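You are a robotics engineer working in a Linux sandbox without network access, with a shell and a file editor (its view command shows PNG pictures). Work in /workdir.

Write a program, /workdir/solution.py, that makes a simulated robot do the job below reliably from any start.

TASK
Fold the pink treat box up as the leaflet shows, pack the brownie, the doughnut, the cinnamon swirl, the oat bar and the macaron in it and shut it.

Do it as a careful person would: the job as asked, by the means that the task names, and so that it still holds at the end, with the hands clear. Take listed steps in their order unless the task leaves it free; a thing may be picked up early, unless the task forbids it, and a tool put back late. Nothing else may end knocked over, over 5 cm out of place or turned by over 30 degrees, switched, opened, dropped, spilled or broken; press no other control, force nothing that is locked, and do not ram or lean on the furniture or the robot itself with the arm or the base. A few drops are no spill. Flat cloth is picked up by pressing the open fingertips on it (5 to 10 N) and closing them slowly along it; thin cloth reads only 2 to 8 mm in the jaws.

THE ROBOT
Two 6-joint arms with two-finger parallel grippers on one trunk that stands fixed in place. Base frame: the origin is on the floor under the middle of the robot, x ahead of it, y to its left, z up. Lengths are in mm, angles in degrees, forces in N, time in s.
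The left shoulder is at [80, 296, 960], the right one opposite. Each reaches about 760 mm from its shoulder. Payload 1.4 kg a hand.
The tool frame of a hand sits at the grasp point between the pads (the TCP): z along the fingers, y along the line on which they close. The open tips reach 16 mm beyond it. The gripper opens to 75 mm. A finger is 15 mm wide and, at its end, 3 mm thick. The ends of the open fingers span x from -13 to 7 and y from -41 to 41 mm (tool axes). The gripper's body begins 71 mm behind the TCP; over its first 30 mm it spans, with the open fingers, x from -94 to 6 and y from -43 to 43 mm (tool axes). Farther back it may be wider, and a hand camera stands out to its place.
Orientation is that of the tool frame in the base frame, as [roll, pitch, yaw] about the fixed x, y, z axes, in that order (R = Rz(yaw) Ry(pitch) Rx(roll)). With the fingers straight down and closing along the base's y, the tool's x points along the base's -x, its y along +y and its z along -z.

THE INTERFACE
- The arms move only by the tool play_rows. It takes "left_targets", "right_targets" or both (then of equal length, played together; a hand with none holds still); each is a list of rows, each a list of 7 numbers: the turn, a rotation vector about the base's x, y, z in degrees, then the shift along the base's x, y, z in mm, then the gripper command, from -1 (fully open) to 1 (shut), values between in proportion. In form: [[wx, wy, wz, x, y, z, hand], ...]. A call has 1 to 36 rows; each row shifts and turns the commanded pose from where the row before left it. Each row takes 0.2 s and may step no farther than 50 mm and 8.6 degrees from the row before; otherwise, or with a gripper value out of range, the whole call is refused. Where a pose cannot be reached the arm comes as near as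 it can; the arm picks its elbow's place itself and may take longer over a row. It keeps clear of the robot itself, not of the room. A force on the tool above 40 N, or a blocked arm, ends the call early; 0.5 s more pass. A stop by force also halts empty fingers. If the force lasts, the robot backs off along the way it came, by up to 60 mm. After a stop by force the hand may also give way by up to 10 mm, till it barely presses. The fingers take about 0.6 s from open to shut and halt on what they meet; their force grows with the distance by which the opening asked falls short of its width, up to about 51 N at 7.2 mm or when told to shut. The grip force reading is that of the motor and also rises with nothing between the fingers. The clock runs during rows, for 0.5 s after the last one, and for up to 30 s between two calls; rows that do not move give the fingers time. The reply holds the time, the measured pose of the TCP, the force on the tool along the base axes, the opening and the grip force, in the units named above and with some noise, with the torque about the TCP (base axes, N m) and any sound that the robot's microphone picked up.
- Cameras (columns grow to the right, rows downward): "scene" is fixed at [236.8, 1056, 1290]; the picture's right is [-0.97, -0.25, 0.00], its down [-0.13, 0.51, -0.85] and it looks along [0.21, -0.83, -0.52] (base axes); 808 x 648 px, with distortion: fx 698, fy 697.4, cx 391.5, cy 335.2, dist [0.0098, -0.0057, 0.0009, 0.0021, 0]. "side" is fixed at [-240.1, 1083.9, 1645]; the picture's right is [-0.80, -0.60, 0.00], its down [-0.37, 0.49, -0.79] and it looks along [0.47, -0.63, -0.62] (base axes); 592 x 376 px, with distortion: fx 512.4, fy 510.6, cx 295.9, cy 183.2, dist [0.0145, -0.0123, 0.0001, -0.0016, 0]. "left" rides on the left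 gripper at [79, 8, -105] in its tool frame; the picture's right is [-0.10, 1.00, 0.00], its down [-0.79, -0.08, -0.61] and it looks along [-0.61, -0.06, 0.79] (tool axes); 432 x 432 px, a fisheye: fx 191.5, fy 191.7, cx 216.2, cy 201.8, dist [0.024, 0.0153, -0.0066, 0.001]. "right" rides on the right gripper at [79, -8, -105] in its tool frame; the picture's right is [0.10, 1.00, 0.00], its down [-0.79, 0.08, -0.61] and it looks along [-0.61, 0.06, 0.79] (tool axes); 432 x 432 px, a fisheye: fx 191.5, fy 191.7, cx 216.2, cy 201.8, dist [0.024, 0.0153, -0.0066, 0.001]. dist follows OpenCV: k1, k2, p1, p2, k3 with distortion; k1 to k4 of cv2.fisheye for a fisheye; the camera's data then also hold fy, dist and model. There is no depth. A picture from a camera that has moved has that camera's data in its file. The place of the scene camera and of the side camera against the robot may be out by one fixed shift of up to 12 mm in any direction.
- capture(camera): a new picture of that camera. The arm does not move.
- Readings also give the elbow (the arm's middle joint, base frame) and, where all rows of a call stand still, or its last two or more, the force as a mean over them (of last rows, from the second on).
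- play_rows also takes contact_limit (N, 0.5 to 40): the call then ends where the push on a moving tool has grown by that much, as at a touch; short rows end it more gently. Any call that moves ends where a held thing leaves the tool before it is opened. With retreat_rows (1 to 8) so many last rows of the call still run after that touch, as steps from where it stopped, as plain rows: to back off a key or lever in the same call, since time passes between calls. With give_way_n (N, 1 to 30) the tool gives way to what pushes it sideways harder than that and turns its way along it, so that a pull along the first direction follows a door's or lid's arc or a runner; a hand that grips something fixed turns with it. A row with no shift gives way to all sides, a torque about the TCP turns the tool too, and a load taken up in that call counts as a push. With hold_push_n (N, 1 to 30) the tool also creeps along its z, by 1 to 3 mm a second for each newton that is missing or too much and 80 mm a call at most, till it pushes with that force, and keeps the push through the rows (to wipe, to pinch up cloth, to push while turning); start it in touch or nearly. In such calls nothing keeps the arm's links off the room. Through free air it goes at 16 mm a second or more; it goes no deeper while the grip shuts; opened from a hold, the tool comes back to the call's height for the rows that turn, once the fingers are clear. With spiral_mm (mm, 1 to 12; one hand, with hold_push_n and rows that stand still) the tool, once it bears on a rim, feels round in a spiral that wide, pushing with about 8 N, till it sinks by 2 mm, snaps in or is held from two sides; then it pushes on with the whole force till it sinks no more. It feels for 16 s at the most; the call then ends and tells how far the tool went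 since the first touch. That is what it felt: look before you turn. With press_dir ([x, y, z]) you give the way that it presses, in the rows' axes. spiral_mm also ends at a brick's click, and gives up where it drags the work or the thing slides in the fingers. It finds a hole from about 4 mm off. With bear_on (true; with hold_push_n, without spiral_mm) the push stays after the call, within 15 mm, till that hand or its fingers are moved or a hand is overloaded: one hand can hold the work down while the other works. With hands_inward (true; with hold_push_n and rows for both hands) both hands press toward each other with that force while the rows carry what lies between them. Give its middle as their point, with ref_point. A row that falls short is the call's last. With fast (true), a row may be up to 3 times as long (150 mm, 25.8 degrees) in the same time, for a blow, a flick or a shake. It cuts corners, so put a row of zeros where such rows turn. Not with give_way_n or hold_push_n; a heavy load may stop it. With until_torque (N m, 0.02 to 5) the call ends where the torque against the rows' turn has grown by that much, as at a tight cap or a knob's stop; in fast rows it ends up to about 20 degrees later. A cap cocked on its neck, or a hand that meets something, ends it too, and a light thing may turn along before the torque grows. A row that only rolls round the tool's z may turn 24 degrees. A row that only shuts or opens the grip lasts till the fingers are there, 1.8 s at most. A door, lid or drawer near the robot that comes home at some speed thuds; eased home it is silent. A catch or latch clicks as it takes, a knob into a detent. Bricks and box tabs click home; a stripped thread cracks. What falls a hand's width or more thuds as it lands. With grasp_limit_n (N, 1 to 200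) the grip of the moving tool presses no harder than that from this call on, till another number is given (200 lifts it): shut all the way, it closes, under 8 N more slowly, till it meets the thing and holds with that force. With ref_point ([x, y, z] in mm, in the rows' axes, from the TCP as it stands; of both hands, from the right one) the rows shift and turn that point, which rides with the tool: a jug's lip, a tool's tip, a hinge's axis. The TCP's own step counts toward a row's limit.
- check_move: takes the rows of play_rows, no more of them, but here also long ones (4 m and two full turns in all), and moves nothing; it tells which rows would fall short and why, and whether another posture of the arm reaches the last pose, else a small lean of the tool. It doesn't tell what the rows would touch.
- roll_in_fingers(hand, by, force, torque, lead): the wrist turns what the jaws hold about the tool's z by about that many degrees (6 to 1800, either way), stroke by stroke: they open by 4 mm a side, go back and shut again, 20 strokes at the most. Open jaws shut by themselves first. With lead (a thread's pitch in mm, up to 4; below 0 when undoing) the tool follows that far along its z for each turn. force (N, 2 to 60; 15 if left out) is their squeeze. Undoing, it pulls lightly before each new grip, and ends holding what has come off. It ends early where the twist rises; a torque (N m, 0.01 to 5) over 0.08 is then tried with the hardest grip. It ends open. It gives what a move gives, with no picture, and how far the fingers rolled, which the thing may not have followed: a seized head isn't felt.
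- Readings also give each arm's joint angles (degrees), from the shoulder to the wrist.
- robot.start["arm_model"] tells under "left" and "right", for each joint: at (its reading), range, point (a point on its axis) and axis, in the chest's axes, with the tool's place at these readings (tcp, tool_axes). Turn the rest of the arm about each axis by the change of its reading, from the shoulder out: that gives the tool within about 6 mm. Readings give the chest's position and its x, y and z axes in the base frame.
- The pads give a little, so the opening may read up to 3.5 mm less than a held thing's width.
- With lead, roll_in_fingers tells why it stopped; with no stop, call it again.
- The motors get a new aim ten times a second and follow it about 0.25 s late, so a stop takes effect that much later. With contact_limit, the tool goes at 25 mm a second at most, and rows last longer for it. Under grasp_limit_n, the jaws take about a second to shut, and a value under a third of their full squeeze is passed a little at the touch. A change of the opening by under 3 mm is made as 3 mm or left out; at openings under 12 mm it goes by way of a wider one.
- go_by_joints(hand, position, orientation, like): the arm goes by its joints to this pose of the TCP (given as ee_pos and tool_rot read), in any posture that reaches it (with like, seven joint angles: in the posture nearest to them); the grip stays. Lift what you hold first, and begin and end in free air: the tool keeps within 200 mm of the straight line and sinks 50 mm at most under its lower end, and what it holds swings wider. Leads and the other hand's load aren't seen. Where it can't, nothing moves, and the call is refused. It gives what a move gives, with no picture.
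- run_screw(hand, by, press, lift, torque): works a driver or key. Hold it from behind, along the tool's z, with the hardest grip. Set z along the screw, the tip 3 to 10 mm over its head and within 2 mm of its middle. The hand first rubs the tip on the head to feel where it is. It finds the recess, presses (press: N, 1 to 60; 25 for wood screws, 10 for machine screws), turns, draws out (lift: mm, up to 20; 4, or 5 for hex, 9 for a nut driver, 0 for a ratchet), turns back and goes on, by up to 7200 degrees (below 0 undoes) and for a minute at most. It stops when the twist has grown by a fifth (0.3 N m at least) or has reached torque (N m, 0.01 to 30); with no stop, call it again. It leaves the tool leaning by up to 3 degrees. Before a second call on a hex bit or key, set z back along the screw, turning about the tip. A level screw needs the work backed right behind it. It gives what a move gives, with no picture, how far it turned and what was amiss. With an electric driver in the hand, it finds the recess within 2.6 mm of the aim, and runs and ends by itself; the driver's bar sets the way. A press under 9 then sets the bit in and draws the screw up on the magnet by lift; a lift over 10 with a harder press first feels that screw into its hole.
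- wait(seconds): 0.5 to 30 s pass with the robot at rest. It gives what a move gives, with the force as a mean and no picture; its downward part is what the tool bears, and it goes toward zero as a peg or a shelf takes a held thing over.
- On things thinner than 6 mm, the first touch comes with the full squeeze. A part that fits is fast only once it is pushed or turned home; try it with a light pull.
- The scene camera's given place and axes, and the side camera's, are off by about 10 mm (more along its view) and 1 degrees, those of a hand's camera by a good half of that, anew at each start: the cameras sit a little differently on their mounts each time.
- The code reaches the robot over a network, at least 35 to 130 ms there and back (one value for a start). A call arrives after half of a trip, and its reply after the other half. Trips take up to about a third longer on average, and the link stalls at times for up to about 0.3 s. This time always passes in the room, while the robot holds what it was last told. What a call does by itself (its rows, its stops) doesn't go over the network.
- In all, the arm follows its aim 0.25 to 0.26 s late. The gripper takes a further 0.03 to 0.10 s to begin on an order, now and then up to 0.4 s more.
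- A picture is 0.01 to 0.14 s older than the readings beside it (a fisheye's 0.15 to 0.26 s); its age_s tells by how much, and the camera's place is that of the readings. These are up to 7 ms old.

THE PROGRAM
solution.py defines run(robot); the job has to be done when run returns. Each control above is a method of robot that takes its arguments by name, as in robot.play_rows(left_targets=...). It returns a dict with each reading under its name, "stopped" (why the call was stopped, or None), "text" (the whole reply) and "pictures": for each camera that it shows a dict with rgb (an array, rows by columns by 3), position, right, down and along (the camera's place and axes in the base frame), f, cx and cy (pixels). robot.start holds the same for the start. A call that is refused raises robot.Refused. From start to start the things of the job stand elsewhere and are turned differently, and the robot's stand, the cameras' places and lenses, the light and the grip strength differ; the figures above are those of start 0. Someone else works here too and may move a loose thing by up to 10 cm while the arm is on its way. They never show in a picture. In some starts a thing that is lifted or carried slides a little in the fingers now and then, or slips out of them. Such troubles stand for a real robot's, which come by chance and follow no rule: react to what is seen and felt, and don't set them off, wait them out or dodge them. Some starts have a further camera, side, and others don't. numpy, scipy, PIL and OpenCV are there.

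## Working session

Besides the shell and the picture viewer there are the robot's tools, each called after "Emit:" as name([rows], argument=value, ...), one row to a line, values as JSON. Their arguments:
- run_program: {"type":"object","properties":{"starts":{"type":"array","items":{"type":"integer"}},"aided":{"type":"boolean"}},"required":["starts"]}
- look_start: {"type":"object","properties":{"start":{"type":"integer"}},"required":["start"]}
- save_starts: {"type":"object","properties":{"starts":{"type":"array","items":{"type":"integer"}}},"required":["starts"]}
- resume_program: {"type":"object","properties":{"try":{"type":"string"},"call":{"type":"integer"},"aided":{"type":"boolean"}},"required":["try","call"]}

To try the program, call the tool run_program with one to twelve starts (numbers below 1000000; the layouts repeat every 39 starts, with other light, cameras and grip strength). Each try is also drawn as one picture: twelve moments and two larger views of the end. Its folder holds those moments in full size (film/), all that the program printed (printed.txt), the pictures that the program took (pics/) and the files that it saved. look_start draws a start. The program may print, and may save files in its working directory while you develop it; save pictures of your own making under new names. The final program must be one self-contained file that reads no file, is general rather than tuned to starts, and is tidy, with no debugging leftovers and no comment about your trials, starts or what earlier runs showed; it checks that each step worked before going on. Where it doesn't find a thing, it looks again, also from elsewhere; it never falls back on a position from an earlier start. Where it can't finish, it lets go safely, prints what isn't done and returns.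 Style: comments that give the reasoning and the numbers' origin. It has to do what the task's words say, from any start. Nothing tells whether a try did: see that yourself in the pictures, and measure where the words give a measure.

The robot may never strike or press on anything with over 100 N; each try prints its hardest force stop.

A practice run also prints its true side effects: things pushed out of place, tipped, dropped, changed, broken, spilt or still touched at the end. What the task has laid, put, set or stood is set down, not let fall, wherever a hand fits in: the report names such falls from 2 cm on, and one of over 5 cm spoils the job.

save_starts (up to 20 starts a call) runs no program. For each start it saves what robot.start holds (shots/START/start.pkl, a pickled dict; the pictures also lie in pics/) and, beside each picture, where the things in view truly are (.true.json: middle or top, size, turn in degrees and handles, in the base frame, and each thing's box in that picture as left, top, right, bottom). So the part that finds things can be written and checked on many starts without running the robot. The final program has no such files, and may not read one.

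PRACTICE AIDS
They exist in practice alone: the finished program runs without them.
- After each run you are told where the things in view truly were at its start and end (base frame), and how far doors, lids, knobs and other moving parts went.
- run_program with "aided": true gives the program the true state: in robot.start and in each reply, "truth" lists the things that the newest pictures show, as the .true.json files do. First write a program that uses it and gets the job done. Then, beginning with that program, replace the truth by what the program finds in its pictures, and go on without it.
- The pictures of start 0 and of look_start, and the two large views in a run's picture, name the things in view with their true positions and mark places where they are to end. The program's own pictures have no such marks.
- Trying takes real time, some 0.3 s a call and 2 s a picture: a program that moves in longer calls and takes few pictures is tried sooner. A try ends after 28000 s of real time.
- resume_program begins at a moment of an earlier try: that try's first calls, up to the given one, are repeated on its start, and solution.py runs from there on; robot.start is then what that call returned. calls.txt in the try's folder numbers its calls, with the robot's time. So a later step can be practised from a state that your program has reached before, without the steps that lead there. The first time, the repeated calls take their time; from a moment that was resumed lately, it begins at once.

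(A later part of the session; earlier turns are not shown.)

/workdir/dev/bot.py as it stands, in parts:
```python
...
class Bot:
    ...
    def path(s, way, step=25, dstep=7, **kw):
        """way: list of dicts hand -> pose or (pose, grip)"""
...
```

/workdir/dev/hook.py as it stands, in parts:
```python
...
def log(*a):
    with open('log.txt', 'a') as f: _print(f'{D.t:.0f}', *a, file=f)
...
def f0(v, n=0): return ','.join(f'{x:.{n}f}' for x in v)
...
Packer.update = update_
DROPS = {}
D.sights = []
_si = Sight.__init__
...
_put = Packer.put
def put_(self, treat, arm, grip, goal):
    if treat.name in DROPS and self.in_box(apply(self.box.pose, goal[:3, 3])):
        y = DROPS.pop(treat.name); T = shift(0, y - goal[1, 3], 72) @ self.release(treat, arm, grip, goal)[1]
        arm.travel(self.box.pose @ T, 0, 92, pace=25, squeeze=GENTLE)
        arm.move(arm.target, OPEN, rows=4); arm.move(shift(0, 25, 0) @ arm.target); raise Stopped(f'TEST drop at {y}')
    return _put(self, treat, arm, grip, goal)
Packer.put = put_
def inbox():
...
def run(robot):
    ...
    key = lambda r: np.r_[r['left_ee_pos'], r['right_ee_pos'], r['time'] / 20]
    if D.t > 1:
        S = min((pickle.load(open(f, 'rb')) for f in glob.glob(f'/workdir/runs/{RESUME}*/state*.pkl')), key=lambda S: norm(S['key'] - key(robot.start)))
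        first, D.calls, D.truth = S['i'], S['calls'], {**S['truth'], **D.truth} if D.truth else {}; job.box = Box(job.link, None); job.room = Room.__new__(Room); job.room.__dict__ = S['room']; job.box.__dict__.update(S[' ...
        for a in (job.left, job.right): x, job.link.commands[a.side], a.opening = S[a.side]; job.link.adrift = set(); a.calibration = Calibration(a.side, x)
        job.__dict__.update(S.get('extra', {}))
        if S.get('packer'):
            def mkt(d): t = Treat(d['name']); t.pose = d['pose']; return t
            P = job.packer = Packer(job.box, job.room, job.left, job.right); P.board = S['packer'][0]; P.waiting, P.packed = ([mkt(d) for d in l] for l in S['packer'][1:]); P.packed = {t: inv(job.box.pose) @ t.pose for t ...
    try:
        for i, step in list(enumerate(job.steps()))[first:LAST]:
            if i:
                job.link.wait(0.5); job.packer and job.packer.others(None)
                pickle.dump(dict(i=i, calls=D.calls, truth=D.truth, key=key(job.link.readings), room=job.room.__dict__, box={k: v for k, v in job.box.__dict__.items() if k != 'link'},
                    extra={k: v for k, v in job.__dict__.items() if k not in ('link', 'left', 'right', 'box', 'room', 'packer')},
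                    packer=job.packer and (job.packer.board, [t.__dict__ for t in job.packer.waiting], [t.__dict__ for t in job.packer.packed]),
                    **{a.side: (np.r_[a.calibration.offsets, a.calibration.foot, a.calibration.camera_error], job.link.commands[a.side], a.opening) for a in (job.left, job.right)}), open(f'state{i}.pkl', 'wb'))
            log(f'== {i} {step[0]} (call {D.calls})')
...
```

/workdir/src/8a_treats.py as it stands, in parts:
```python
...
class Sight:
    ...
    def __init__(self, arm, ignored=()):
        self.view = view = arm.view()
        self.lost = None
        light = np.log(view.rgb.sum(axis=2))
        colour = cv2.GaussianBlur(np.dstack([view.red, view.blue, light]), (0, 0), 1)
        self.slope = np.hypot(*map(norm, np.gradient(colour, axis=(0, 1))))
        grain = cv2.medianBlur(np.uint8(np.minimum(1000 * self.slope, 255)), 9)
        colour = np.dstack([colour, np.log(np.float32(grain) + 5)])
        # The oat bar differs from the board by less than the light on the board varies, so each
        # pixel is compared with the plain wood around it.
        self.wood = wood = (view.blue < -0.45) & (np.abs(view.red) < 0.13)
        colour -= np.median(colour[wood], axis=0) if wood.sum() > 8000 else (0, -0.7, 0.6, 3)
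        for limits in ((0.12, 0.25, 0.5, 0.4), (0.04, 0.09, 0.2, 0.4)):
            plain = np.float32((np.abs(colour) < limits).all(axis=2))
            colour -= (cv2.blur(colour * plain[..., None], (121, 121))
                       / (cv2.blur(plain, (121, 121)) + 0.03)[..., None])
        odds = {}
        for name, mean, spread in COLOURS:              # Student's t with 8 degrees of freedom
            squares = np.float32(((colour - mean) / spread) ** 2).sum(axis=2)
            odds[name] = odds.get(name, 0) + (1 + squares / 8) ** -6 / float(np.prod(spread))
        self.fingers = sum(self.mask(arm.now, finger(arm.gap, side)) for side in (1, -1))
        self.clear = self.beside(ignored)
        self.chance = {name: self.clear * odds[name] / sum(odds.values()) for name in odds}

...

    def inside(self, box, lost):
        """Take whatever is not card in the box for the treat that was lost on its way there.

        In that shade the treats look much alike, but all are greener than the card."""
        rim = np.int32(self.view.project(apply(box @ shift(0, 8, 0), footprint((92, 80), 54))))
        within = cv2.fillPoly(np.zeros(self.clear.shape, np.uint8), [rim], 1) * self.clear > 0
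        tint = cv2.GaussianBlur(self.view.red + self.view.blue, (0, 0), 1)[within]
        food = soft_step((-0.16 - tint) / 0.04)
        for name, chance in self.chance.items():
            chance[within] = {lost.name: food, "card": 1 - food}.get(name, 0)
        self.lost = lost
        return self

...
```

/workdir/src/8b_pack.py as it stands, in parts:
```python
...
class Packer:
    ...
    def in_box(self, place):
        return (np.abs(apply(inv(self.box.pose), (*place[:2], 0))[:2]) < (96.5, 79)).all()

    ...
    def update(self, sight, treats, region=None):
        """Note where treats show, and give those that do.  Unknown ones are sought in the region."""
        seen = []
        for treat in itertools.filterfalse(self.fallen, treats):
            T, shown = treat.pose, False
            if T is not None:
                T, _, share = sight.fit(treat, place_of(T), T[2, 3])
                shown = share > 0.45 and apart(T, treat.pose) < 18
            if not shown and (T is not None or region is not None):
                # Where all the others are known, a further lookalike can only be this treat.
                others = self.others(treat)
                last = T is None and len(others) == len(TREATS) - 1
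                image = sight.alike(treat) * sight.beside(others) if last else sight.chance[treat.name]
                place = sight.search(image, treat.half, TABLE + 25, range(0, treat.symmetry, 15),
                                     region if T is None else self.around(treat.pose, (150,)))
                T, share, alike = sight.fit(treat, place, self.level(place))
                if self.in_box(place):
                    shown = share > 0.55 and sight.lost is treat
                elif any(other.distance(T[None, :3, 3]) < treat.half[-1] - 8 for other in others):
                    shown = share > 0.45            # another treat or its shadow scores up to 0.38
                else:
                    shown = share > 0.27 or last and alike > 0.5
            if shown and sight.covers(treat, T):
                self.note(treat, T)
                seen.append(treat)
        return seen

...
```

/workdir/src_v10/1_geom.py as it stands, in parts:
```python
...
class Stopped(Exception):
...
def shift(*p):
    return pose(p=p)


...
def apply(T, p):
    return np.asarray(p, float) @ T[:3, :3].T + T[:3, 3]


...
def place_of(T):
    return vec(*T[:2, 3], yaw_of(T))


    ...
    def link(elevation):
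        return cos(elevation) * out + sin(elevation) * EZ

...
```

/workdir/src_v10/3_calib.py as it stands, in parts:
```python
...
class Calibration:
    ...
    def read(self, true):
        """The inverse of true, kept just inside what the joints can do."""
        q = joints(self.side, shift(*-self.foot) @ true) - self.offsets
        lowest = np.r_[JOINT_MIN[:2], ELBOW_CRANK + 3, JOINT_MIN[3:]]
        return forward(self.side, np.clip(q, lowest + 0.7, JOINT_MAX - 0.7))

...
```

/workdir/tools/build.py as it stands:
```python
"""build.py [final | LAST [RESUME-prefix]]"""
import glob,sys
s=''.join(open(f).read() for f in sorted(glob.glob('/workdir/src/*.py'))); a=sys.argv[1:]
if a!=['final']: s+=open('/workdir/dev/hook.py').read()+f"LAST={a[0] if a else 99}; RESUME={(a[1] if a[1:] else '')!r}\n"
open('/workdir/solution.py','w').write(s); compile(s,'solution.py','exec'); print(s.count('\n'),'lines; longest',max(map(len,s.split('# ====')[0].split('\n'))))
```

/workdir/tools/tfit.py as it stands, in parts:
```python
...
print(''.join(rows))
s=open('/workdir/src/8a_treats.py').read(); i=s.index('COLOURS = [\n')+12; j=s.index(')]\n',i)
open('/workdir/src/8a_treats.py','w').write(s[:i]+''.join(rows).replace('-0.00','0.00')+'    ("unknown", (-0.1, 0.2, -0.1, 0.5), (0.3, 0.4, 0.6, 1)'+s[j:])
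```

```bash
cd /workdir; python3 - <<'E'
def rep(f,a,b):
    s=open(f).read(); assert s.count(a)==1,(f,a,s.count(a)); open(f,'w').write(s.replace(a,b))
T='src/8a_treats.py'
rep(T,'''    def inside(self, box, lost):
        """Take whatever is not card in the box for the treat that was lost on its way there.
''','''    def inside(self, box, treat):
        """Take whatever is not card in the box for the treat that was last on its way there.
''')
rep(T,'{lost.name: food,','{treat.name: food,'); rep(T,'self.lost = lost','self.sought = treat'); rep(T,'self.lost = None','self.sought = None')
rep('src/8b_pack.py','sight.lost is treat','sight.sought is treat')
rep('dev/hook.py',"job.link.food = True\n","job.link.food = True; P.lost = [t for t in P.waiting if t.name == 'oat bar' and RESUME.startswith('129')]\n")
E
rm -f dev/drops; python3 tools/build.py 99 129_start; grep "== 19" runs/129_start{3,27}/log.txt
```

```text
2336 lines; longest 103
runs/129_start3/log.txt:1437 == 19 pack treat 5 of 5 (call 905)
runs/129_start27/log.txt:1376 == 19 pack treat 5 of 5 (call 879)
```

```bash
cd /workdir; python3 - <<'E'
f='dev/hook.py'; s=open(f).read()
s=s.replace("    return _put(self, treat, arm, grip, goal)\n","    if treat.name in OFF and self.in_box(apply(self.box.pose, goal[:3, 3])): goal = shift(OFF.pop(treat.name), 0, 0) @ goal\n    r = _put(self, treat, arm, grip, goal); log('  lies', treat.name, f0(place_of(r))); return r\n")
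s=s.replace("DROPS = {}\n","DROPS = {}; OFF = {'oat bar': 9} if os.path.exists('/workdir/dev/off') else {}\n")
open(f,'w').write(s)
E
touch dev/off; python3 tools/build.py 99 129_start
```

```text
2337 lines; longest 103
```

Emit:
resume_program(try="129_start3", call=905, aided=true)

```text
start 3: the program ran to its end; ended at 1650 s after 111 calls; force stops 0; side effects: none; picture: runs/130_start3/film.png
truly, at the start (base frame, mm): pink treat box middle [379.0, 255.0, 741.0], turned 37.0 degrees; brownie middle [556.0, -131.0, 766.0], turned 115.0 degrees; pink treat box inside top [377.0, 256.0, 743.0], turned 37.0 degrees; doughnut middle [477.0, -161.0, 763.0], turned 111.0 degrees; cinnamon swirl middle [397.0, -192.0, 763.0], turned 151.0 degrees; oat bar middle [498.0, -43.0, 763.0], turned -162.0 degrees; macaron middle [386.0, -86.0, 764.0], turned 111.0 degrees; pink treat box left front ear middle [345.0, 96.0, 741.0], turned to -0.0 degrees (shut 90.0, open 0.0); pink treat box left side middle [281.0, 180.0, 741.0], turned to 0.0 degrees (shut 90.0, open 0.0); pink treat box front wall middle [443.0, 171.0, 741.0], turned to -0.0 degrees (shut 90.0, open 0.0); pink treat box wall top middle [461.0, 147.0, 741.0], turned to -0.0 degrees (shut 90.0, open 0.0); serving board middle [459.0, -109.0, 746.0], turned 111.0 degrees; pink treat box inner wall middle [479.0, 124.0, 741.0], turned to -0.0 degrees (shut 90.0, open 0.0); pink treat box left back ear middle [217.0, 263.0, 741.0], turned to 0.0 degrees (shut 90.0, open 0.0); pink treat box back wall middle [314.0, 339.0, 741.0], turned to -0.0 degrees (shut 90.0, open 0.0); pink treat box right front ear middle [540.0, 246.0, 741.0], turned to -0.0 degrees (shut 90.0, open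 0.0)
truly, at the end (base frame, mm): pink treat box middle [379.0, 79.0, 741.0], turned 1.0 degrees; brownie middle [333.0, 62.0, 757.0], turned -179.0 degrees; pink treat box inside top [379.0, 81.0, 743.0], turned 1.0 degrees; doughnut middle [320.0, 114.0, 754.0], turned -132.0 degrees; cinnamon swirl middle [437.0, 118.0, 754.0], turned 158.0 degrees; oat bar middle [408.0, 59.0, 754.0], turned -178.0 degrees; macaron middle [380.0, 135.0, 755.0], turned -1.0 degrees; pink treat box left back ear middle [310.0, 154.0, 768.0], turned to 89.7 degrees (shut 90.0, open 0.0); pink treat box back wall middle [377.0, 158.0, 768.0], turned to 90.2 degrees (shut 90.0, open 0.0); pink treat box right back ear middle [444.0, 156.0, 768.0], turned to 89.7 degrees (shut 90.0, open 0.0); serving board middle [455.0, -111.0, 746.0], turned 112.0 degrees; pink treat box lid middle [379.0, 84.0, 792.0], turned to 91.5 degrees (shut 90.0, open 0.0); pink treat box left lid wing middle [288.0, 80.0, 772.0], turned to 95.4 degrees (shut 90.0, open 0.0); pink treat box left side middle [282.0, 78.0, 768.0], turned to 89.4 degrees (shut 90.0, open 0.0); pink treat box wall top middle [380.0, 3.0, 795.0], turned to 88.0 degrees (shut 90.0, open 0.0); pink treat box right lid wing middle [468.0, 83.0, 772.0], turned to 97.9 degrees (shut 90.0, open 0.0)
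truly, parts that move: pink treat box left front ear turns from 90 (shut) to 0 (open) degrees: -0 at the start, -0.3 to 154.3 on the way, 89.6 at the end; pink treat box left side turns from 90 (shut) to 0 (open) degrees: 0 at the start, 0 to 134.2 on the way, 89.4 at the end; pink treat box front wall turns from 90 (shut) to 0 (open) degrees: -0 at the start, -0.1 to 90.6 on the way, 89.5 at the end; pink treat box wall top turns from 90 (shut) to 0 (open) degrees: -0 at the start, -0.1 to 89.5 on the way, 88 at the end; pink treat box inner wall turns from 90 (shut) to 0 (open) degrees: -0 at the start, -0 to 123.7 on the way, 91.2 at the end; pink treat box left back ear turns from 90 (shut) to 0 (open) degrees: 0 at the start, -0.6 to 153.8 on the way, 89.7 at the end; pink treat box back wall turns from 90 (shut) to 0 (open) degrees: -0 at the start, -0.8 to 90.5 on the way, 90.2 at the end; pink treat box right front ear turns from 90 (shut) to 0 (open) degrees: -0 at the start, -0.7 to 150.5 on the way, 89.6 at the end
The oat bar lies in the box, but not in its place.
```

```bash
cd /workdir; grep -E "lies|PRINT|DONE|tuck\+2[568]|press_home\+2|look_from_front\+3" runs/130_start3/log.txt | sed 's/RS=.*IW=[0-9]*//' | cut -c1-200
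```

```text
1502   lies oat bar 54,-25,-5
1502 PRINT The oat bar lies in the box, but not in its place.
1540   lies oat bar 31,-22,3
1540 DONE pack treat 5 of 5  BW=27 RW=99 LW=96 FL=47 384,153,1 m(2,56,15/-1) c(60,38,14/157) d(-58,36,14/-134) o(29,-21,14/-179) b(-45,-16,17/-180)
1607   m r tuck+25 p1,-55,51 e-2,-4,-2 F-1,-0,1 g0.0/44 | 381,106,0 BW=85 LID=68
1612   m l tuck+26 p-2,9,71 e-3,4,8 F1,9,18 g0.0/40 | 379,85,0 RBE=90 BW=90 LID=72 FL=113
1614   m r tuck+28 p2,-112,111 e-0,-0,-1 F3,1,-1 g0.0/44 | 379,83,0 LID=79 FL=97
1625   m l press_home+2 p-1,-36,55 e-1,3,2 F-0,-0,2 g0.0/40 | 379,79,1 LID=91 FL=89
1644   look r look_from_front+3 #16 d21 n274 a0.98 z-6.6 err 4.2,-3.0,-1.0 BW=88(90) LID=92(92) FL=88(89)
1650 DONE shut the lid  BW=90 LID=92 RW=98 LW=95 FL=89 383,76,0 m(2,56,15/-2) c(59,38,14/157) d(-58,36,14/-133) o(29,-21,14/-179) b(-46,-16,17/-180)
```

Emit:
resume_program(try="129_start27", call=879, aided=true)

```text
start 27: the program ran to its end; ended at 1574 s after 110 calls; force stops 1, the hardest at 40 N; side effects: none; picture: runs/131_start27/film.png
truly, at the start (base frame, mm): pink treat box middle [365.0, 169.0, 741.0], turned -7.0 degrees; brownie middle [251.0, -78.0, 766.0], turned -93.0 degrees; pink treat box inside top [365.0, 171.0, 743.0], turned -7.0 degrees; doughnut middle [335.0, -88.0, 763.0], turned -97.0 degrees; cinnamon swirl middle [420.0, -98.0, 763.0], turned -57.0 degrees; oat bar middle [262.0, -183.0, 763.0], turned -10.0 degrees; macaron middle [381.0, -197.0, 764.0], turned -97.0 degrees; serving board middle [327.0, -142.0, 746.0], turned -97.0 degrees; pink treat box front wall middle [352.0, 64.0, 741.0], turned to -0.0 degrees (shut 90.0, open 0.0); pink treat box wall top middle [349.0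, 34.0, 741.0], turned to -0.0 degrees (shut 90.0, open 0.0); pink treat box left front ear middle [230.0, 79.0, 741.0], turned to -0.0 degrees (shut 90.0, open 0.0); pink treat box inner wall middle [345.0, 5.0, 741.0], turned to -0.0 degrees (shut 90.0, open 0.0); pink treat box left side middle [243.0, 183.0, 741.0], turned to 0.0 degrees (shut 90.0, open 0.0); pink treat box right front ear middle [475.0, 50.0, 741.0], turned to -0.0 degrees (shut 90.0, open 0.0); pink treat box right side middle [487.0, 154.0, 741.0], turned to 0.0 degrees (shut 90.0, open 0.0); pink treat box back wall middle [377.0, 274.0, 741.0], turned to -0.0 degrees (shut 90.0, open 0.0)
truly, at the end (base frame, mm): pink treat box middle [395.0, 65.0, 741.0], turned -3.0 degrees; brownie middle [346.0, 51.0, 757.0], turned -5.0 degrees; pink treat box inside top [395.0, 67.0, 743.0], turned -3.0 degrees; doughnut middle [347.0, 113.0, 754.0], turned -79.0 degrees; cinnamon swirl middle [453.0, 103.0, 754.0], turned -121.0 degrees; oat bar middle [422.0, 44.0, 754.0], turned -3.0 degrees; macaron middle [398.0, 120.0, 755.0], turned -50.0 degrees; serving board middle [327.0, -142.0, 746.0], turned -97.0 degrees; pink treat box left back ear middle [332.0, 144.0, 768.0], turned to 89.6 degrees (shut 90.0, open 0.0); pink treat box back wall middle [400.0, 144.0, 768.0], turned to 89.7 degrees (shut 90.0, open 0.0); pink treat box right back ear middle [467.0, 137.0, 768.0], turned to 89.6 degrees (shut 90.0, open 0.0); pink treat box lid middle [396.0, 70.0, 794.0], turned to 90.9 degrees (shut 90.0, open 0.0); pink treat box left lid wing middle [306.0, 72.0, 774.0], turned to 96.9 degrees (shut 90.0, open 0.0); pink treat box left side middle [299.0, 70.0, 768.0], turned to 89.3 degrees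 (shut 90.0, open 0.0); pink treat box wall top middle [391.0, -11.0, 795.0], turned to 88.4 degrees (shut 90.0, open 0.0); pink treat box left front ear middle [324.0, -7.0, 768.0], turned to 89.6 degrees (shut 90.0, open 0.0)
truly, parts that move: pink treat box front wall turns from 90 (shut) to 0 (open) degrees: -0 at the start, -0.1 to 90.6 on the way, 89.5 at the end; pink treat box wall top turns from 90 (shut) to 0 (open) degrees: -0 at the start, -0 to 91.9 on the way, 88.4 at the end; pink treat box left front ear turns from 90 (shut) to 0 (open) degrees: -0 at the start, -0.2 to 152.2 on the way, 89.6 at the end; pink treat box inner wall turns from 90 (shut) to 0 (open) degrees: -0 at the start, -0 to 126.2 on the way, 90.8 at the end; pink treat box left side turns from 90 (shut) to 0 (open) degrees: 0 at the start, 0 to 134.1 on the way, 89.3 at the end; pink treat box right front ear turns from 90 (shut) to 0 (open) degrees: -0 at the start, -1.3 to 151.9 on the way, 89.6 at the end; pink treat box right side turns from 90 (shut) to 0 (open) degrees: 0 at the start, 0 to 135.3 on the way, 89.4 at the end; pink treat box back wall turns from 90 (shut) to 0 (open) degrees: -0 at the start, -0.6 to 90.5 on the way, 89.7 at the end
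The oat bar lies in the box, but not in its place.
```

```bash
cd /workdir; grep -E "lies|PRINT|DONE|press_home\+2" runs/131_start27/log.txt | sed 's/RS=.*IW=[0-9]*//' | cut -c1-200; grep -i -n "force" runs/129_start27/log.txt runs/131_start27/log.txt | head -5 | cut -c1-220; grep -i "stop" runs/131_start27/calls.txt | head -5 | cut -c1-200; rm -f dev/off dev/drops; python3 tools/build.py final; cp solution.py solution_v11_final.py; cp -r src src_v11; diff <(cat solution_v8_final.py) solution.py | grep -c '^[<>]'; python3 -m pyflakes solution.py 2>&1 | head
```

```text
1436   lies oat bar 52,-23,-0
1436 PRINT The oat bar lies in the box, but not in its place.
1464   lies oat bar 29,-22,-1
1464 DONE pack treat 5 of 5  BW=26 RW=99 LW=97 FL=45 382,144,1 m(-0,49,15/-47) c(56,36,14/-119) d(-51,41,14/-77) o(27,-23,14/-1) b(-47,-21,17/-1)
1548   m l press_home+2 p-0,-38,55 e-1,1,2 F1,0,3 g0.0/34 | 395,65,-3 LID=91 FL=90
1574 DONE shut the lid  BW=90 LID=91 RW=99 LW=97 FL=89 387,64,-3 m(0,55,15/-47) c(56,41,14/-118) d(-50,45,14/-76) o(28,-20,14/0) b(-48,-17,17/-2)
2184 lines; longest 103
142
python3.13: No module named pyflakes
```

Emit:
run_program(starts=[285,253,254,255,256,257,258,259,260,261,262,264])

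```text
start 285: the program ran to its end; ended at 1257 s after 782 calls; force stops 0; side effects: none; picture: runs/132_start285/film.png
truly, at the start (base frame, mm): pink treat box middle [364.0, 143.0, 741.0], turned 14.0 degrees; brownie middle [449.0, -268.0, 766.0], turned 91.0 degrees; pink treat box inside top [364.0, 145.0, 743.0], turned 14.0 degrees; doughnut middle [364.0, -263.0, 763.0], turned 87.0 degrees; cinnamon swirl middle [279.0, -258.0, 763.0], turned 127.0 degrees; oat bar middle [431.0, -164.0, 763.0], turned 174.0 degrees; macaron middle [312.0, -157.0, 764.0], turned 87.0 degrees; pink treat box left front ear middle [270.0, 12.0, 741.0], turned to -0.0 degrees (shut 90.0, open 0.0); pink treat box left side middle [245.0, 114.0, 741.0], turned to 0.0 degrees (shut 90.0, open 0.0); pink treat box front wall middle [390.0, 40.0, 741.0], turned to -0.0 degrees (shut 90.0, open 0.0); pink treat box wall top middle [397.0, 11.0, 741.0], turned to -0.0 degrees (shut 90.0, open 0.0); pink treat box inner wall middle [404.0, -17.0, 741.0], turned to -0.0 degrees (shut 90.0, open 0.0); pink treat box left back ear middle [220.0, 216.0, 741.0], turned to 0.0 degrees (shut 90.0, open 0.0); serving board middle [369.0, -208.0, 746.0], turned 87.0 degrees; pink treat box back wall middle [339.0, 246.0, 741.0], turned to -0.0 degrees (shut 90.0, open 0.0); pink treat box right front ear middle [509.0, 71.0, 741.0], turned to -0.0 degrees (shut 90.0, open 0.0)
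truly, at the end (base frame, mm): pink treat box middle [372.0, 64.0, 741.0], turned -2.0 degrees; brownie middle [324.0, 49.0, 757.0], turned 178.0 degrees; pink treat box inside top [372.0, 66.0, 743.0], turned -2.0 degrees; doughnut middle [319.0, 108.0, 754.0], turned 92.0 degrees; cinnamon swirl middle [425.0, 104.0, 754.0], turned -145.0 degrees; oat bar middle [404.0, 43.0, 754.0], turned 179.0 degrees; macaron middle [372.0, 113.0, 755.0], turned 130.0 degrees; serving board middle [369.0, -208.0, 746.0], turned 87.0 degrees; pink treat box left back ear middle [307.0, 142.0, 768.0], turned to 89.6 degrees (shut 90.0, open 0.0); pink treat box back wall middle [374.0, 143.0, 768.0], turned to 90.0 degrees (shut 90.0, open 0.0); pink treat box right back ear middle [441.0, 137.0, 768.0], turned to 89.6 degrees (shut 90.0, open 0.0); pink treat box lid middle [372.0, 69.0, 793.0], turned to 90.9 degrees (shut 90.0, open 0.0); pink treat box left lid wing middle [282.0, 69.0, 773.0], turned to 96.5 degrees (shut 90.0, open 0.0); pink treat box wall top middle [369.0, -12.0, 795.0], turned to 88.6 degrees (shut 90.0, open 0.0); pink treat box left side middle [275.0, 67.0, 768.0], turned to 89.3 degrees (shut 90.0, open 0.0); pink treat box left front ear middle [301.0, -10.0, 768.0], turned to 89.6 degrees (shut 90.0, open 0.0)
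truly, parts that move: pink treat box left front ear turns from 90 (shut) to 0 (open) degrees: -0 at the start, -0.2 to 154.3 on the way, 89.6 at the end; pink treat box left side turns from 90 (shut) to 0 (open) degrees: 0 at the start, 0 to 134.3 on the way, 89.3 at the end; pink treat box front wall turns from 90 (shut) to 0 (open) degrees: -0 at the start, -0.1 to 91.1 on the way, 89.5 at the end; pink treat box wall top turns from 90 (shut) to 0 (open) degrees: -0 at the start, -0.1 to 90.3 on the way, 88.6 at the end; pink treat box inner wall turns from 90 (shut) to 0 (open) degrees: -0 at the start, -0 to 124.2 on the way, 90.6 at the end; pink treat box left back ear turns from 90 (shut) to 0 (open) degrees: 0 at the start, -0.2 to 154.4 on the way, 89.6 at the end; pink treat box back wall turns from 90 (shut) to 0 (open) degrees: -0 at the start, -0.9 to 90.5 on the way, 90 at the end; pink treat box right front ear turns from 90 (shut) to 0 (open) degrees: -0 at the start, -0.5 to 152.8 on the way, 89.6 at the end
The box is folded, packed and shut.

start 253: the program ran to its end; ended at 1329 s after 833 calls; force stops 0; side effects: none; picture: runs/132_start253/film.png
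truly, at the start (base frame, mm): pink treat box middle [461.0, 262.0, 741.0], turned 19.0 degrees; brownie middle [427.0, -66.0, 766.0], turned -65.0 degrees; pink treat box inside top [461.0, 264.0, 743.0], turned 19.0 degrees; doughnut middle [506.0, -36.0, 763.0], turned -69.0 degrees; cinnamon swirl middle [585.0, -5.0, 763.0], turned -29.0 degrees; oat bar middle [486.0, -154.0, 763.0], turned 18.0 degrees; macaron middle [598.0, -110.0, 764.0], turned -69.0 degrees; pink treat box left side middle [345.0, 221.0, 741.0], turned to 0.0 degrees (shut 90.0, open 0.0); pink treat box left front ear middle [380.0, 122.0, 741.0], turned to -0.0 degrees (shut 90.0, open 0.0); pink treat box left back ear middle [311.0, 321.0, 741.0], turned to 0.0 degrees (shut 90.0, open 0.0); pink treat box front wall middle [497.0, 162.0, 741.0], turned to -0.0 degrees (shut 90.0, open 0.0); pink treat box back wall middle [426.0, 362.0, 741.0], turned to -0.0 degrees (shut 90.0, open 0.0); pink treat box left lid wing middle [286.0, 423.0, 741.0], turned to 0.0 degrees (shut 90.0, open 0.0); pink treat box wall top middle [507.0, 134.0, 741.0], turned to -0.0 degrees (shut 90.0, open 0.0); pink treat box inner wall middle [516.0, 107.0, 741.0], turned to -0.0 degrees (shut 90.0, open 0.0); pink treat box lid middle [393.0, 457.0, 741.0], turned to 0.0 degrees (shut 90.0, open 0.0)
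truly, at the end (base frame, mm): pink treat box middle [395.0, 81.0, 741.0], turned -1.0 degrees; brownie middle [346.0, 63.0, 757.0], turned -1.0 degrees; pink treat box inside top [395.0, 83.0, 743.0], turned -1.0 degrees; doughnut middle [345.0, 126.0, 754.0], turned -68.0 degrees; cinnamon swirl middle [451.0, 125.0, 754.0], turned -36.0 degrees; oat bar middle [431.0, 61.0, 754.0], turned -1.0 degrees; macaron middle [396.0, 134.0, 755.0], turned 4.0 degrees; pink treat box left back ear middle [328.0, 158.0, 768.0], turned to 89.5 degrees (shut 90.0, open 0.0); pink treat box back wall middle [396.0, 161.0, 768.0], turned to 87.8 degrees (shut 90.0, open 0.0); pink treat box right back ear middle [463.0, 157.0, 768.0], turned to 89.5 degrees (shut 90.0, open 0.0); pink treat box lid middle [395.0, 88.0, 794.0], turned to 92.2 degrees (shut 90.0, open 0.0); pink treat box left lid wing middle [305.0, 86.0, 774.0], turned to 96.9 degrees (shut 90.0, open 0.0); pink treat box left side middle [298.0, 82.0, 768.0], turned to 89.3 degrees (shut 90.0, open 0.0); pink treat box right lid wing middle [484.0, 84.0, 774.0], turned to 99.1 degrees (shut 90.0, open 0.0); serving board middle [525.0, -90.0, 746.0], turned -69.0 degrees; pink treat box right side middle [492.0, 80.0, 768.0], turned to 89.5 degrees (shut 90.0, open 0.0)
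truly, parts that move: pink treat box left side turns from 90 (shut) to 0 (open) degrees: 0 at the start, 0 to 134.2 on the way, 89.3 at the end; pink treat box left front ear turns from 90 (shut) to 0 (open) degrees: -0 at the start, -0.3 to 150.7 on the way, 89.6 at the end; pink treat box left back ear turns from 90 (shut) to 0 (open) degrees: 0 at the start, -0.9 to 152.5 on the way, 89.5 at the end; pink treat box front wall turns from 90 (shut) to 0 (open) degrees: -0 at the start, -0.1 to 90.8 on the way, 89.5 at the end; pink treat box back wall turns from 90 (shut) to 0 (open) degrees: -0 at the start, -0.5 to 90.5 on the way, 87.8 at the end; pink treat box left lid wing turns from 90 (shut) to 0 (open) degrees: 0 at the start, 0 to 163.7 on the way, 96.9 at the end; pink treat box wall top turns from 90 (shut) to 0 (open) degrees: -0 at the start, -0 to 90 on the way, 88.6 at the end; pink treat box inner wall turns from 90 (shut) to 0 (open) degrees: -0 at the start, -0 to 125 on the way, 90.7 at the end
pack treat 2 of 5: right arm: stopped in row 5 (right hand): the held thing left the tool; the commanded pose is now the measured one
The box is folded, packed and shut.

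start 254: the program ran to its end; ended at 1368 s after 822 calls; force stops 0; side effects: none; picture: runs/132_start254/film.png
truly, at the start (base frame, mm): pink treat box middle [465.0, 209.0, 741.0], turned -27.0 degrees; brownie middle [418.0, -86.0, 766.0], turned -80.0 degrees; pink treat box inside top [466.0, 210.0, 743.0], turned -27.0 degrees; doughnut middle [502.0, -76.0, 763.0], turned -84.0 degrees; cinnamon swirl middle [587.0, -67.0, 763.0], turned -44.0 degrees; oat bar middle [453.0, -186.0, 763.0], turned 3.0 degrees; macaron middle [572.0, -172.0, 764.0], turned -84.0 degrees; pink treat box left front ear middle [308.0, 171.0, 741.0], turned to -0.0 degrees (shut 90.0, open 0.0); pink treat box inner wall middle [390.0, 62.0, 741.0], turned to -0.0 degrees (shut 90.0, open 0.0); pink treat box wall top middle [403.0, 88.0, 741.0], turned to -0.0 degrees (shut 90.0, open 0.0); pink treat box front wall middle [417.0, 115.0, 741.0], turned to -0.0 degrees (shut 90.0, open 0.0); pink treat box left side middle [356.0, 265.0, 741.0], turned to 0.0 degrees (shut 90.0, open 0.0); pink treat box right front ear middle [527.0, 59.0, 741.0], turned to -0.0 degrees (shut 90.0, open 0.0); pink treat box right side middle [575.0, 152.0, 741.0], turned to 0.0 degrees (shut 90.0, open 0.0); pink treat box left back ear middle [404.0, 358.0, 741.0], turned to 0.0 degrees (shut 90.0, open 0.0); pink treat box back wall middle [513.0, 303.0, 741.0], turned to -0.0 degrees (shut 90.0, open 0.0)
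truly, at the end (base frame, mm): pink treat box middle [408.0, 81.0, 741.0], turned -2.0 degrees; brownie middle [361.0, 69.0, 757.0], turned -2.0 degrees; pink treat box inside top [408.0, 83.0, 743.0], turned -2.0 degrees; doughnut middle [360.0, 124.0, 754.0], turned -81.0 degrees; cinnamon swirl middle [467.0, 123.0, 754.0], turned -16.0 degrees; oat bar middle [442.0, 61.0, 754.0], turned -2.0 degrees; macaron middle [409.0, 132.0, 755.0], turned -10.0 degrees; pink treat box left back ear middle [343.0, 159.0, 768.0], turned to 89.5 degrees (shut 90.0, open 0.0); pink treat box back wall middle [411.0, 162.0, 768.0], turned to 87.7 degrees (shut 90.0, open 0.0); pink treat box right back ear middle [478.0, 155.0, 768.0], turned to 89.5 degrees (shut 90.0, open 0.0); pink treat box left lid wing middle [319.0, 88.0, 774.0], turned to 98.3 degrees (shut 90.0, open 0.0); pink treat box lid middle [408.0, 88.0, 794.0], turned to 92.9 degrees (shut 90.0, open 0.0); serving board middle [507.0, -131.0, 746.0], turned -84.0 degrees; pink treat box left side middle [312.0, 84.0, 768.0], turned to 89.4 degrees (shut 90.0, open 0.0); pink treat box right lid wing middle [497.0, 83.0, 774.0], turned to 99.4 degrees (shut 90.0, open 0.0); pink treat box right side middle [505.0, 78.0, 768.0], turned to 89.8 degrees (shut 90.0, open 0.0)
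truly, parts that move: pink treat box left front ear turns from 90 (shut) to 0 (open) degrees: -0 at the start, -0.8 to 152 on the way, 89.6 at the end; pink treat box inner wall turns from 90 (shut) to 0 (open) degrees: -0 at the start, -0 to 126 on the way, 90.9 at the end; pink treat box wall top turns from 90 (shut) to 0 (open) degrees: -0 at the start, -0 to 91.1 on the way, 88.3 at the end; pink treat box front wall turns from 90 (shut) to 0 (open) degrees: -0 at the start, -0.1 to 90.6 on the way, 89.5 at the end; pink treat box left side turns from 90 (shut) to 0 (open) degrees: 0 at the start, 0 to 134.9 on the way, 89.4 at the end; pink treat box right front ear turns from 90 (shut) to 0 (open) degrees: -0 at the start, -0.8 to 145.9 on the way, 89.6 at the end; pink treat box right side turns from 90 (shut) to 0 (open) degrees: 0 at the start, 0 to 134.8 on the way, 89.8 at the end; pink treat box left back ear turns from 90 (shut) to 0 (open) degrees: 0 at the start, -0.8 to 153.7 on the way, 89.5 at the end
The box is folded, packed and shut.

start 255: the program ran to its end; ended at 300 s after 202 calls; force stops 0; side effects: treat box on the floor; picture: runs/132_start255/film.png
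truly, at the start (base frame, mm): pink treat box middle [437.0, 117.0, 741.0], turned 7.0 degrees; brownie middle [404.0, -129.0, 766.0], turned -83.0 degrees; pink treat box inside top [437.0, 118.0, 743.0], turned 7.0 degrees; doughnut middle [489.0, -125.0, 763.0], turned -87.0 degrees; cinnamon swirl middle [574.0, -121.0, 763.0], turned -47.0 degrees; oat bar middle [432.0, -230.0, 763.0], turned 0.0 degrees; macaron middle [552.0, -225.0, 764.0], turned -87.0 degrees; pink treat box left side middle [315.0, 102.0, 741.0], turned to 0.0 degrees (shut 90.0, open 0.0); pink treat box left front ear middle [328.0, -2.0, 741.0], turned to -0.0 degrees (shut 90.0, open 0.0); pink treat box left back ear middle [303.0, 206.0, 741.0], turned to 0.0 degrees (shut 90.0, open 0.0); pink treat box front wall middle [450.0, 12.0, 741.0], turned to -0.0 degrees (shut 90.0, open 0.0); pink treat box back wall middle [425.0, 222.0, 741.0], turned to -0.0 degrees (shut 90.0, open 0.0); pink treat box wall top middle [454.0, -18.0, 741.0], turned to -0.0 degrees (shut 90.0, open 0.0); pink treat box inner wall middle [457.0, -47.0, 741.0], turned to -0.0 degrees (shut 90.0, open 0.0); pink treat box left lid wing middle [301.0, 311.0, 741.0], turned to 0.0 degrees (shut 90.0, open 0.0); pink treat box lid middle [413.0, 322.0, 741.0], turned to 0.0 degrees (shut 90.0, open 0.0)
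truly, at the end (base frame, mm): pink treat box middle [69.0, 381.0, 52.0], turned -144.0 degrees; brownie middle [404.0, -129.0, 766.0], turned -83.0 degrees; pink treat box inside top [68.0, 382.0, 51.0], turned -144.0 degrees; doughnut middle [489.0, -125.0, 763.0], turned -87.0 degrees; cinnamon swirl middle [574.0, -121.0, 763.0], turned -47.0 degrees; oat bar middle [432.0, -230.0, 763.0], turned 0.0 degrees; macaron middle [552.0, -225.0, 764.0], turned -87.0 degrees; serving board middle [490.0, -180.0, 746.0], turned -87.0 degrees
truly, parts that move: pink treat box left side turns from 90 (shut) to 0 (open) degrees: 0 at the start, 0 to 0 on the way, 0 at the end; pink treat box left front ear turns from 90 (shut) to 0 (open) degrees: -0 at the start, -0 to 0.5 on the way, 0.5 at the end; pink treat box left back ear turns from 90 (shut) to 0 (open) degrees: 0 at the start, 0 to 0.2 on the way, 0.2 at the end; pink treat box front wall turns from 90 (shut) to 0 (open) degrees: -0 at the start, -0 to 0.3 on the way, 0 at the end; pink treat box back wall turns from 90 (shut) to 0 (open) degrees: -0 at the start, -0.3 to 0.2 on the way, -0.1 at the end; pink treat box wall top turns from 90 (shut) to 0 (open) degrees: -0 at the start, -0 to -0 on the way, 0 at the end; pink treat box inner wall turns from 90 (shut) to 0 (open) degrees: -0 at the start, -0 to -0 on the way, 0 at the end; pink treat box left lid wing turns from 90 (shut) to 0 (open) degrees: 0 at the start, 0 to 0 on the way, -0 at the end
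fold the left side: the box does not look as it should
fold the left side: the box is out of reach
fold the left side: the box is out of reach
fold the left side: the box is out of reach
fold the left side: the box is out of reach
fold the left side: the box is out of reach
Not done: fold the left side, lift the inner wall's edge, fold the right front ear, fold the left front ear, fold the left back ear, fold the right back ear, raise the front wall, lock the front wall, fold the lid's flap, fold the lid's right wing, fold the lid's left wing, raise the back wall, pack treat 1 of 5, pack treat 2 of 5, pack treat 3 of 5, pack treat 4 of 5, pack treat 5 of 5, shut the lid

start 256: the program ran to its end; ended at 1410 s after 836 calls; force stops 0; side effects: none; picture: runs/132_start256/film.png
truly, at the start (base frame, mm): pink treat box middle [447.0, 167.0, 741.0], turned -4.0 degrees; brownie middle [363.0, -135.0, 766.0], turned -83.0 degrees; pink treat box inside top [447.0, 169.0, 743.0], turned -4.0 degrees; doughnut middle [447.0, -130.0, 763.0], turned -87.0 degrees; cinnamon swirl middle [533.0, -125.0, 763.0], turned -47.0 degrees; oat bar middle [392.0, -236.0, 763.0], turned 0.0 degrees; macaron middle [511.0, -230.0, 764.0], turned -87.0 degrees; pink treat box left front ear middle [317.0, 70.0, 741.0], turned to -0.0 degrees (shut 90.0, open 0.0); pink treat box left side middle [324.0, 175.0, 741.0], turned to 0.0 degrees (shut 90.0, open 0.0); pink treat box front wall middle [440.0, 61.0, 741.0], turned to -0.0 degrees (shut 90.0, open 0.0); serving board middle [449.0, -185.0, 746.0], turned -87.0 degrees; pink treat box wall top middle [438.0, 32.0, 741.0], turned to -0.0 degrees (shut 90.0, open 0.0); pink treat box left back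 ear middle [331.0, 280.0, 741.0], turned to 0.0 degrees (shut 90.0, open 0.0); pink treat box inner wall middle [436.0, 2.0, 741.0], turned to -0.0 degrees (shut 90.0, open 0.0); pink treat box back wall middle [453.0, 273.0, 741.0], turned to -0.0 degrees (shut 90.0, open 0.0); pink treat box right front ear middle [563.0, 54.0, 741.0], turned to -0.0 degrees (shut 90.0, open 0.0)
truly, at the end (base frame, mm): pink treat box middle [413.0, 71.0, 741.0], turned -2.0 degrees; brownie middle [365.0, 56.0, 757.0], turned -3.0 degrees; pink treat box inside top [413.0, 73.0, 743.0], turned -2.0 degrees; doughnut middle [364.0, 117.0, 754.0], turned -88.0 degrees; cinnamon swirl middle [468.0, 110.0, 754.0], turned -35.0 degrees; oat bar middle [448.0, 49.0, 754.0], turned -2.0 degrees; macaron middle [415.0, 124.0, 755.0], turned -11.0 degrees; serving board middle [449.0, -185.0, 746.0], turned -87.0 degrees; pink treat box left back ear middle [349.0, 150.0, 768.0], turned to 89.6 degrees (shut 90.0, open 0.0); pink treat box back wall middle [417.0, 150.0, 768.0], turned to 90.0 degrees (shut 90.0, open 0.0); pink treat box right back ear middle [484.0, 144.0, 768.0], turned to 89.6 degrees (shut 90.0, open 0.0); pink treat box left lid wing middle [323.0, 77.0, 772.0], turned to 94.2 degrees (shut 90.0, open 0.0); pink treat box lid middle [413.0, 76.0, 793.0], turned to 91.4 degrees (shut 90.0, open 0.0); pink treat box left side middle [316.0, 75.0, 768.0], turned to 89.4 degrees (shut 90.0, open 0.0); pink treat box wall top middle [410.0, -5.0, 795.0], turned to 88.4 degrees (shut 90.0, open 0.0); pink treat box left front ear middle [343.0, -2.0, 768.0], turned to 89.6 degrees (shut 90.0, open 0.0)
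truly, parts that move: pink treat box left front ear turns from 90 (shut) to 0 (open) degrees: -0 at the start, -0.7 to 149.8 on the way, 89.6 at the end; pink treat box left side turns from 90 (shut) to 0 (open) degrees: 0 at the start, 0 to 134.8 on the way, 89.4 at the end; pink treat box front wall turns from 90 (shut) to 0 (open) degrees: -0 at the start, -0.1 to 90.8 on the way, 89.5 at the end; pink treat box wall top turns from 90 (shut) to 0 (open) degrees: -0 at the start, -0.1 to 91.8 on the way, 88.4 at the end; pink treat box left back ear turns from 90 (shut) to 0 (open) degrees: 0 at the start, -0.7 to 150.5 on the way, 89.6 at the end; pink treat box inner wall turns from 90 (shut) to 0 (open) degrees: -0 at the start, -0 to 124.9 on the way, 90.8 at the end; pink treat box back wall turns from 90 (shut) to 0 (open) degrees: -0 at the start, -0.6 to 90.5 on the way, 90 at the end; pink treat box right front ear turns from 90 (shut) to 0 (open) degrees: -0 at the start, -0.6 to 152.8 on the way, 89.6 at the end
The box is folded, packed and shut.

start 257: the program ran to its end; ended at 1332 s after 812 calls; force stops 0; side effects: doughnut was let fall 4 cm into its place; picture: runs/132_start257/film.png
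truly, at the start (base frame, mm): pink treat box middle [324.0, 129.0, 741.0], turned -12.0 degrees; brownie middle [307.0, -136.0, 766.0], turned -79.0 degrees; pink treat box inside top [324.0, 131.0, 743.0], turned -12.0 degrees; doughnut middle [391.0, -127.0, 763.0], turned -83.0 degrees; cinnamon swirl middle [476.0, -117.0, 763.0], turned -43.0 degrees; oat bar middle [342.0, -236.0, 763.0], turned 4.0 degrees; macaron middle [461.0, -222.0, 764.0], turned -83.0 degrees; pink treat box front wall middle [301.0, 26.0, 741.0], turned to -0.0 degrees (shut 90.0, open 0.0); pink treat box wall top middle [295.0, -4.0, 741.0], turned to -0.0 degrees (shut 90.0, open 0.0); pink treat box inner wall middle [289.0, -32.0, 741.0], turned to -0.0 degrees (shut 90.0, open 0.0); pink treat box left front ear middle [181.0, 53.0, 741.0], turned to -0.0 degrees (shut 90.0, open 0.0); pink treat box left side middle [204.0, 155.0, 741.0], turned to 0.0 degrees (shut 90.0, open 0.0); serving board middle [396.0, -181.0, 746.0], turned -83.0 degrees; pink treat box right front ear middle [422.0, 0.0, 741.0], turned to -0.0 degrees (shut 90.0, open 0.0); pink treat box right side middle [444.0, 103.0, 741.0], turned to 0.0 degrees (shut 90.0, open 0.0); pink treat box back wall middle [347.0, 232.0, 741.0], turned to -0.0 degrees (shut 90.0, open 0.0)
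truly, at the end (base frame, mm): pink treat box middle [382.0, 95.0, 741.0], turned -2.0 degrees; brownie middle [335.0, 81.0, 757.0], turned -93.0 degrees; pink treat box inside top [382.0, 97.0, 743.0], turned -2.0 degrees; doughnut middle [336.0, 137.0, 754.0], turned -70.0 degrees; cinnamon swirl middle [438.0, 135.0, 754.0], turned -45.0 degrees; oat bar middle [417.0, 73.0, 754.0], turned -3.0 degrees; macaron middle [385.0, 142.0, 755.0], turned 6.0 degrees; serving board middle [396.0, -181.0, 746.0], turned -83.0 degrees; pink treat box left back ear middle [318.0, 174.0, 768.0], turned to 89.5 degrees (shut 90.0, open 0.0); pink treat box back wall middle [386.0, 175.0, 768.0], turned to 87.7 degrees (shut 90.0, open 0.0); pink treat box right back ear middle [453.0, 168.0, 768.0], turned to 89.5 degrees (shut 90.0, open 0.0); pink treat box lid middle [383.0, 102.0, 793.0], turned to 93.7 degrees (shut 90.0, open 0.0); pink treat box left lid wing middle [292.0, 103.0, 772.0], turned to 93.5 degrees (shut 90.0, open 0.0); pink treat box left side middle [286.0, 99.0, 768.0], turned to 89.5 degrees (shut 90.0, open 0.0); pink treat box right lid wing middle [473.0, 95.0, 772.0], turned to 94.1 degrees (shut 90.0, open 0.0); red t-shirt middle [423.0, 790.0, 742.0], its own corners (two of the hem, then the upper outer ends) [[188.0, 628.0, 742.0], [194.0, 960.0, 742.0], [542.0, 1040.0, 743.0], [533.0, 536.0, 743.0]], the middle of its top edge [626.0, 787.0, 742.0], 100% lying open
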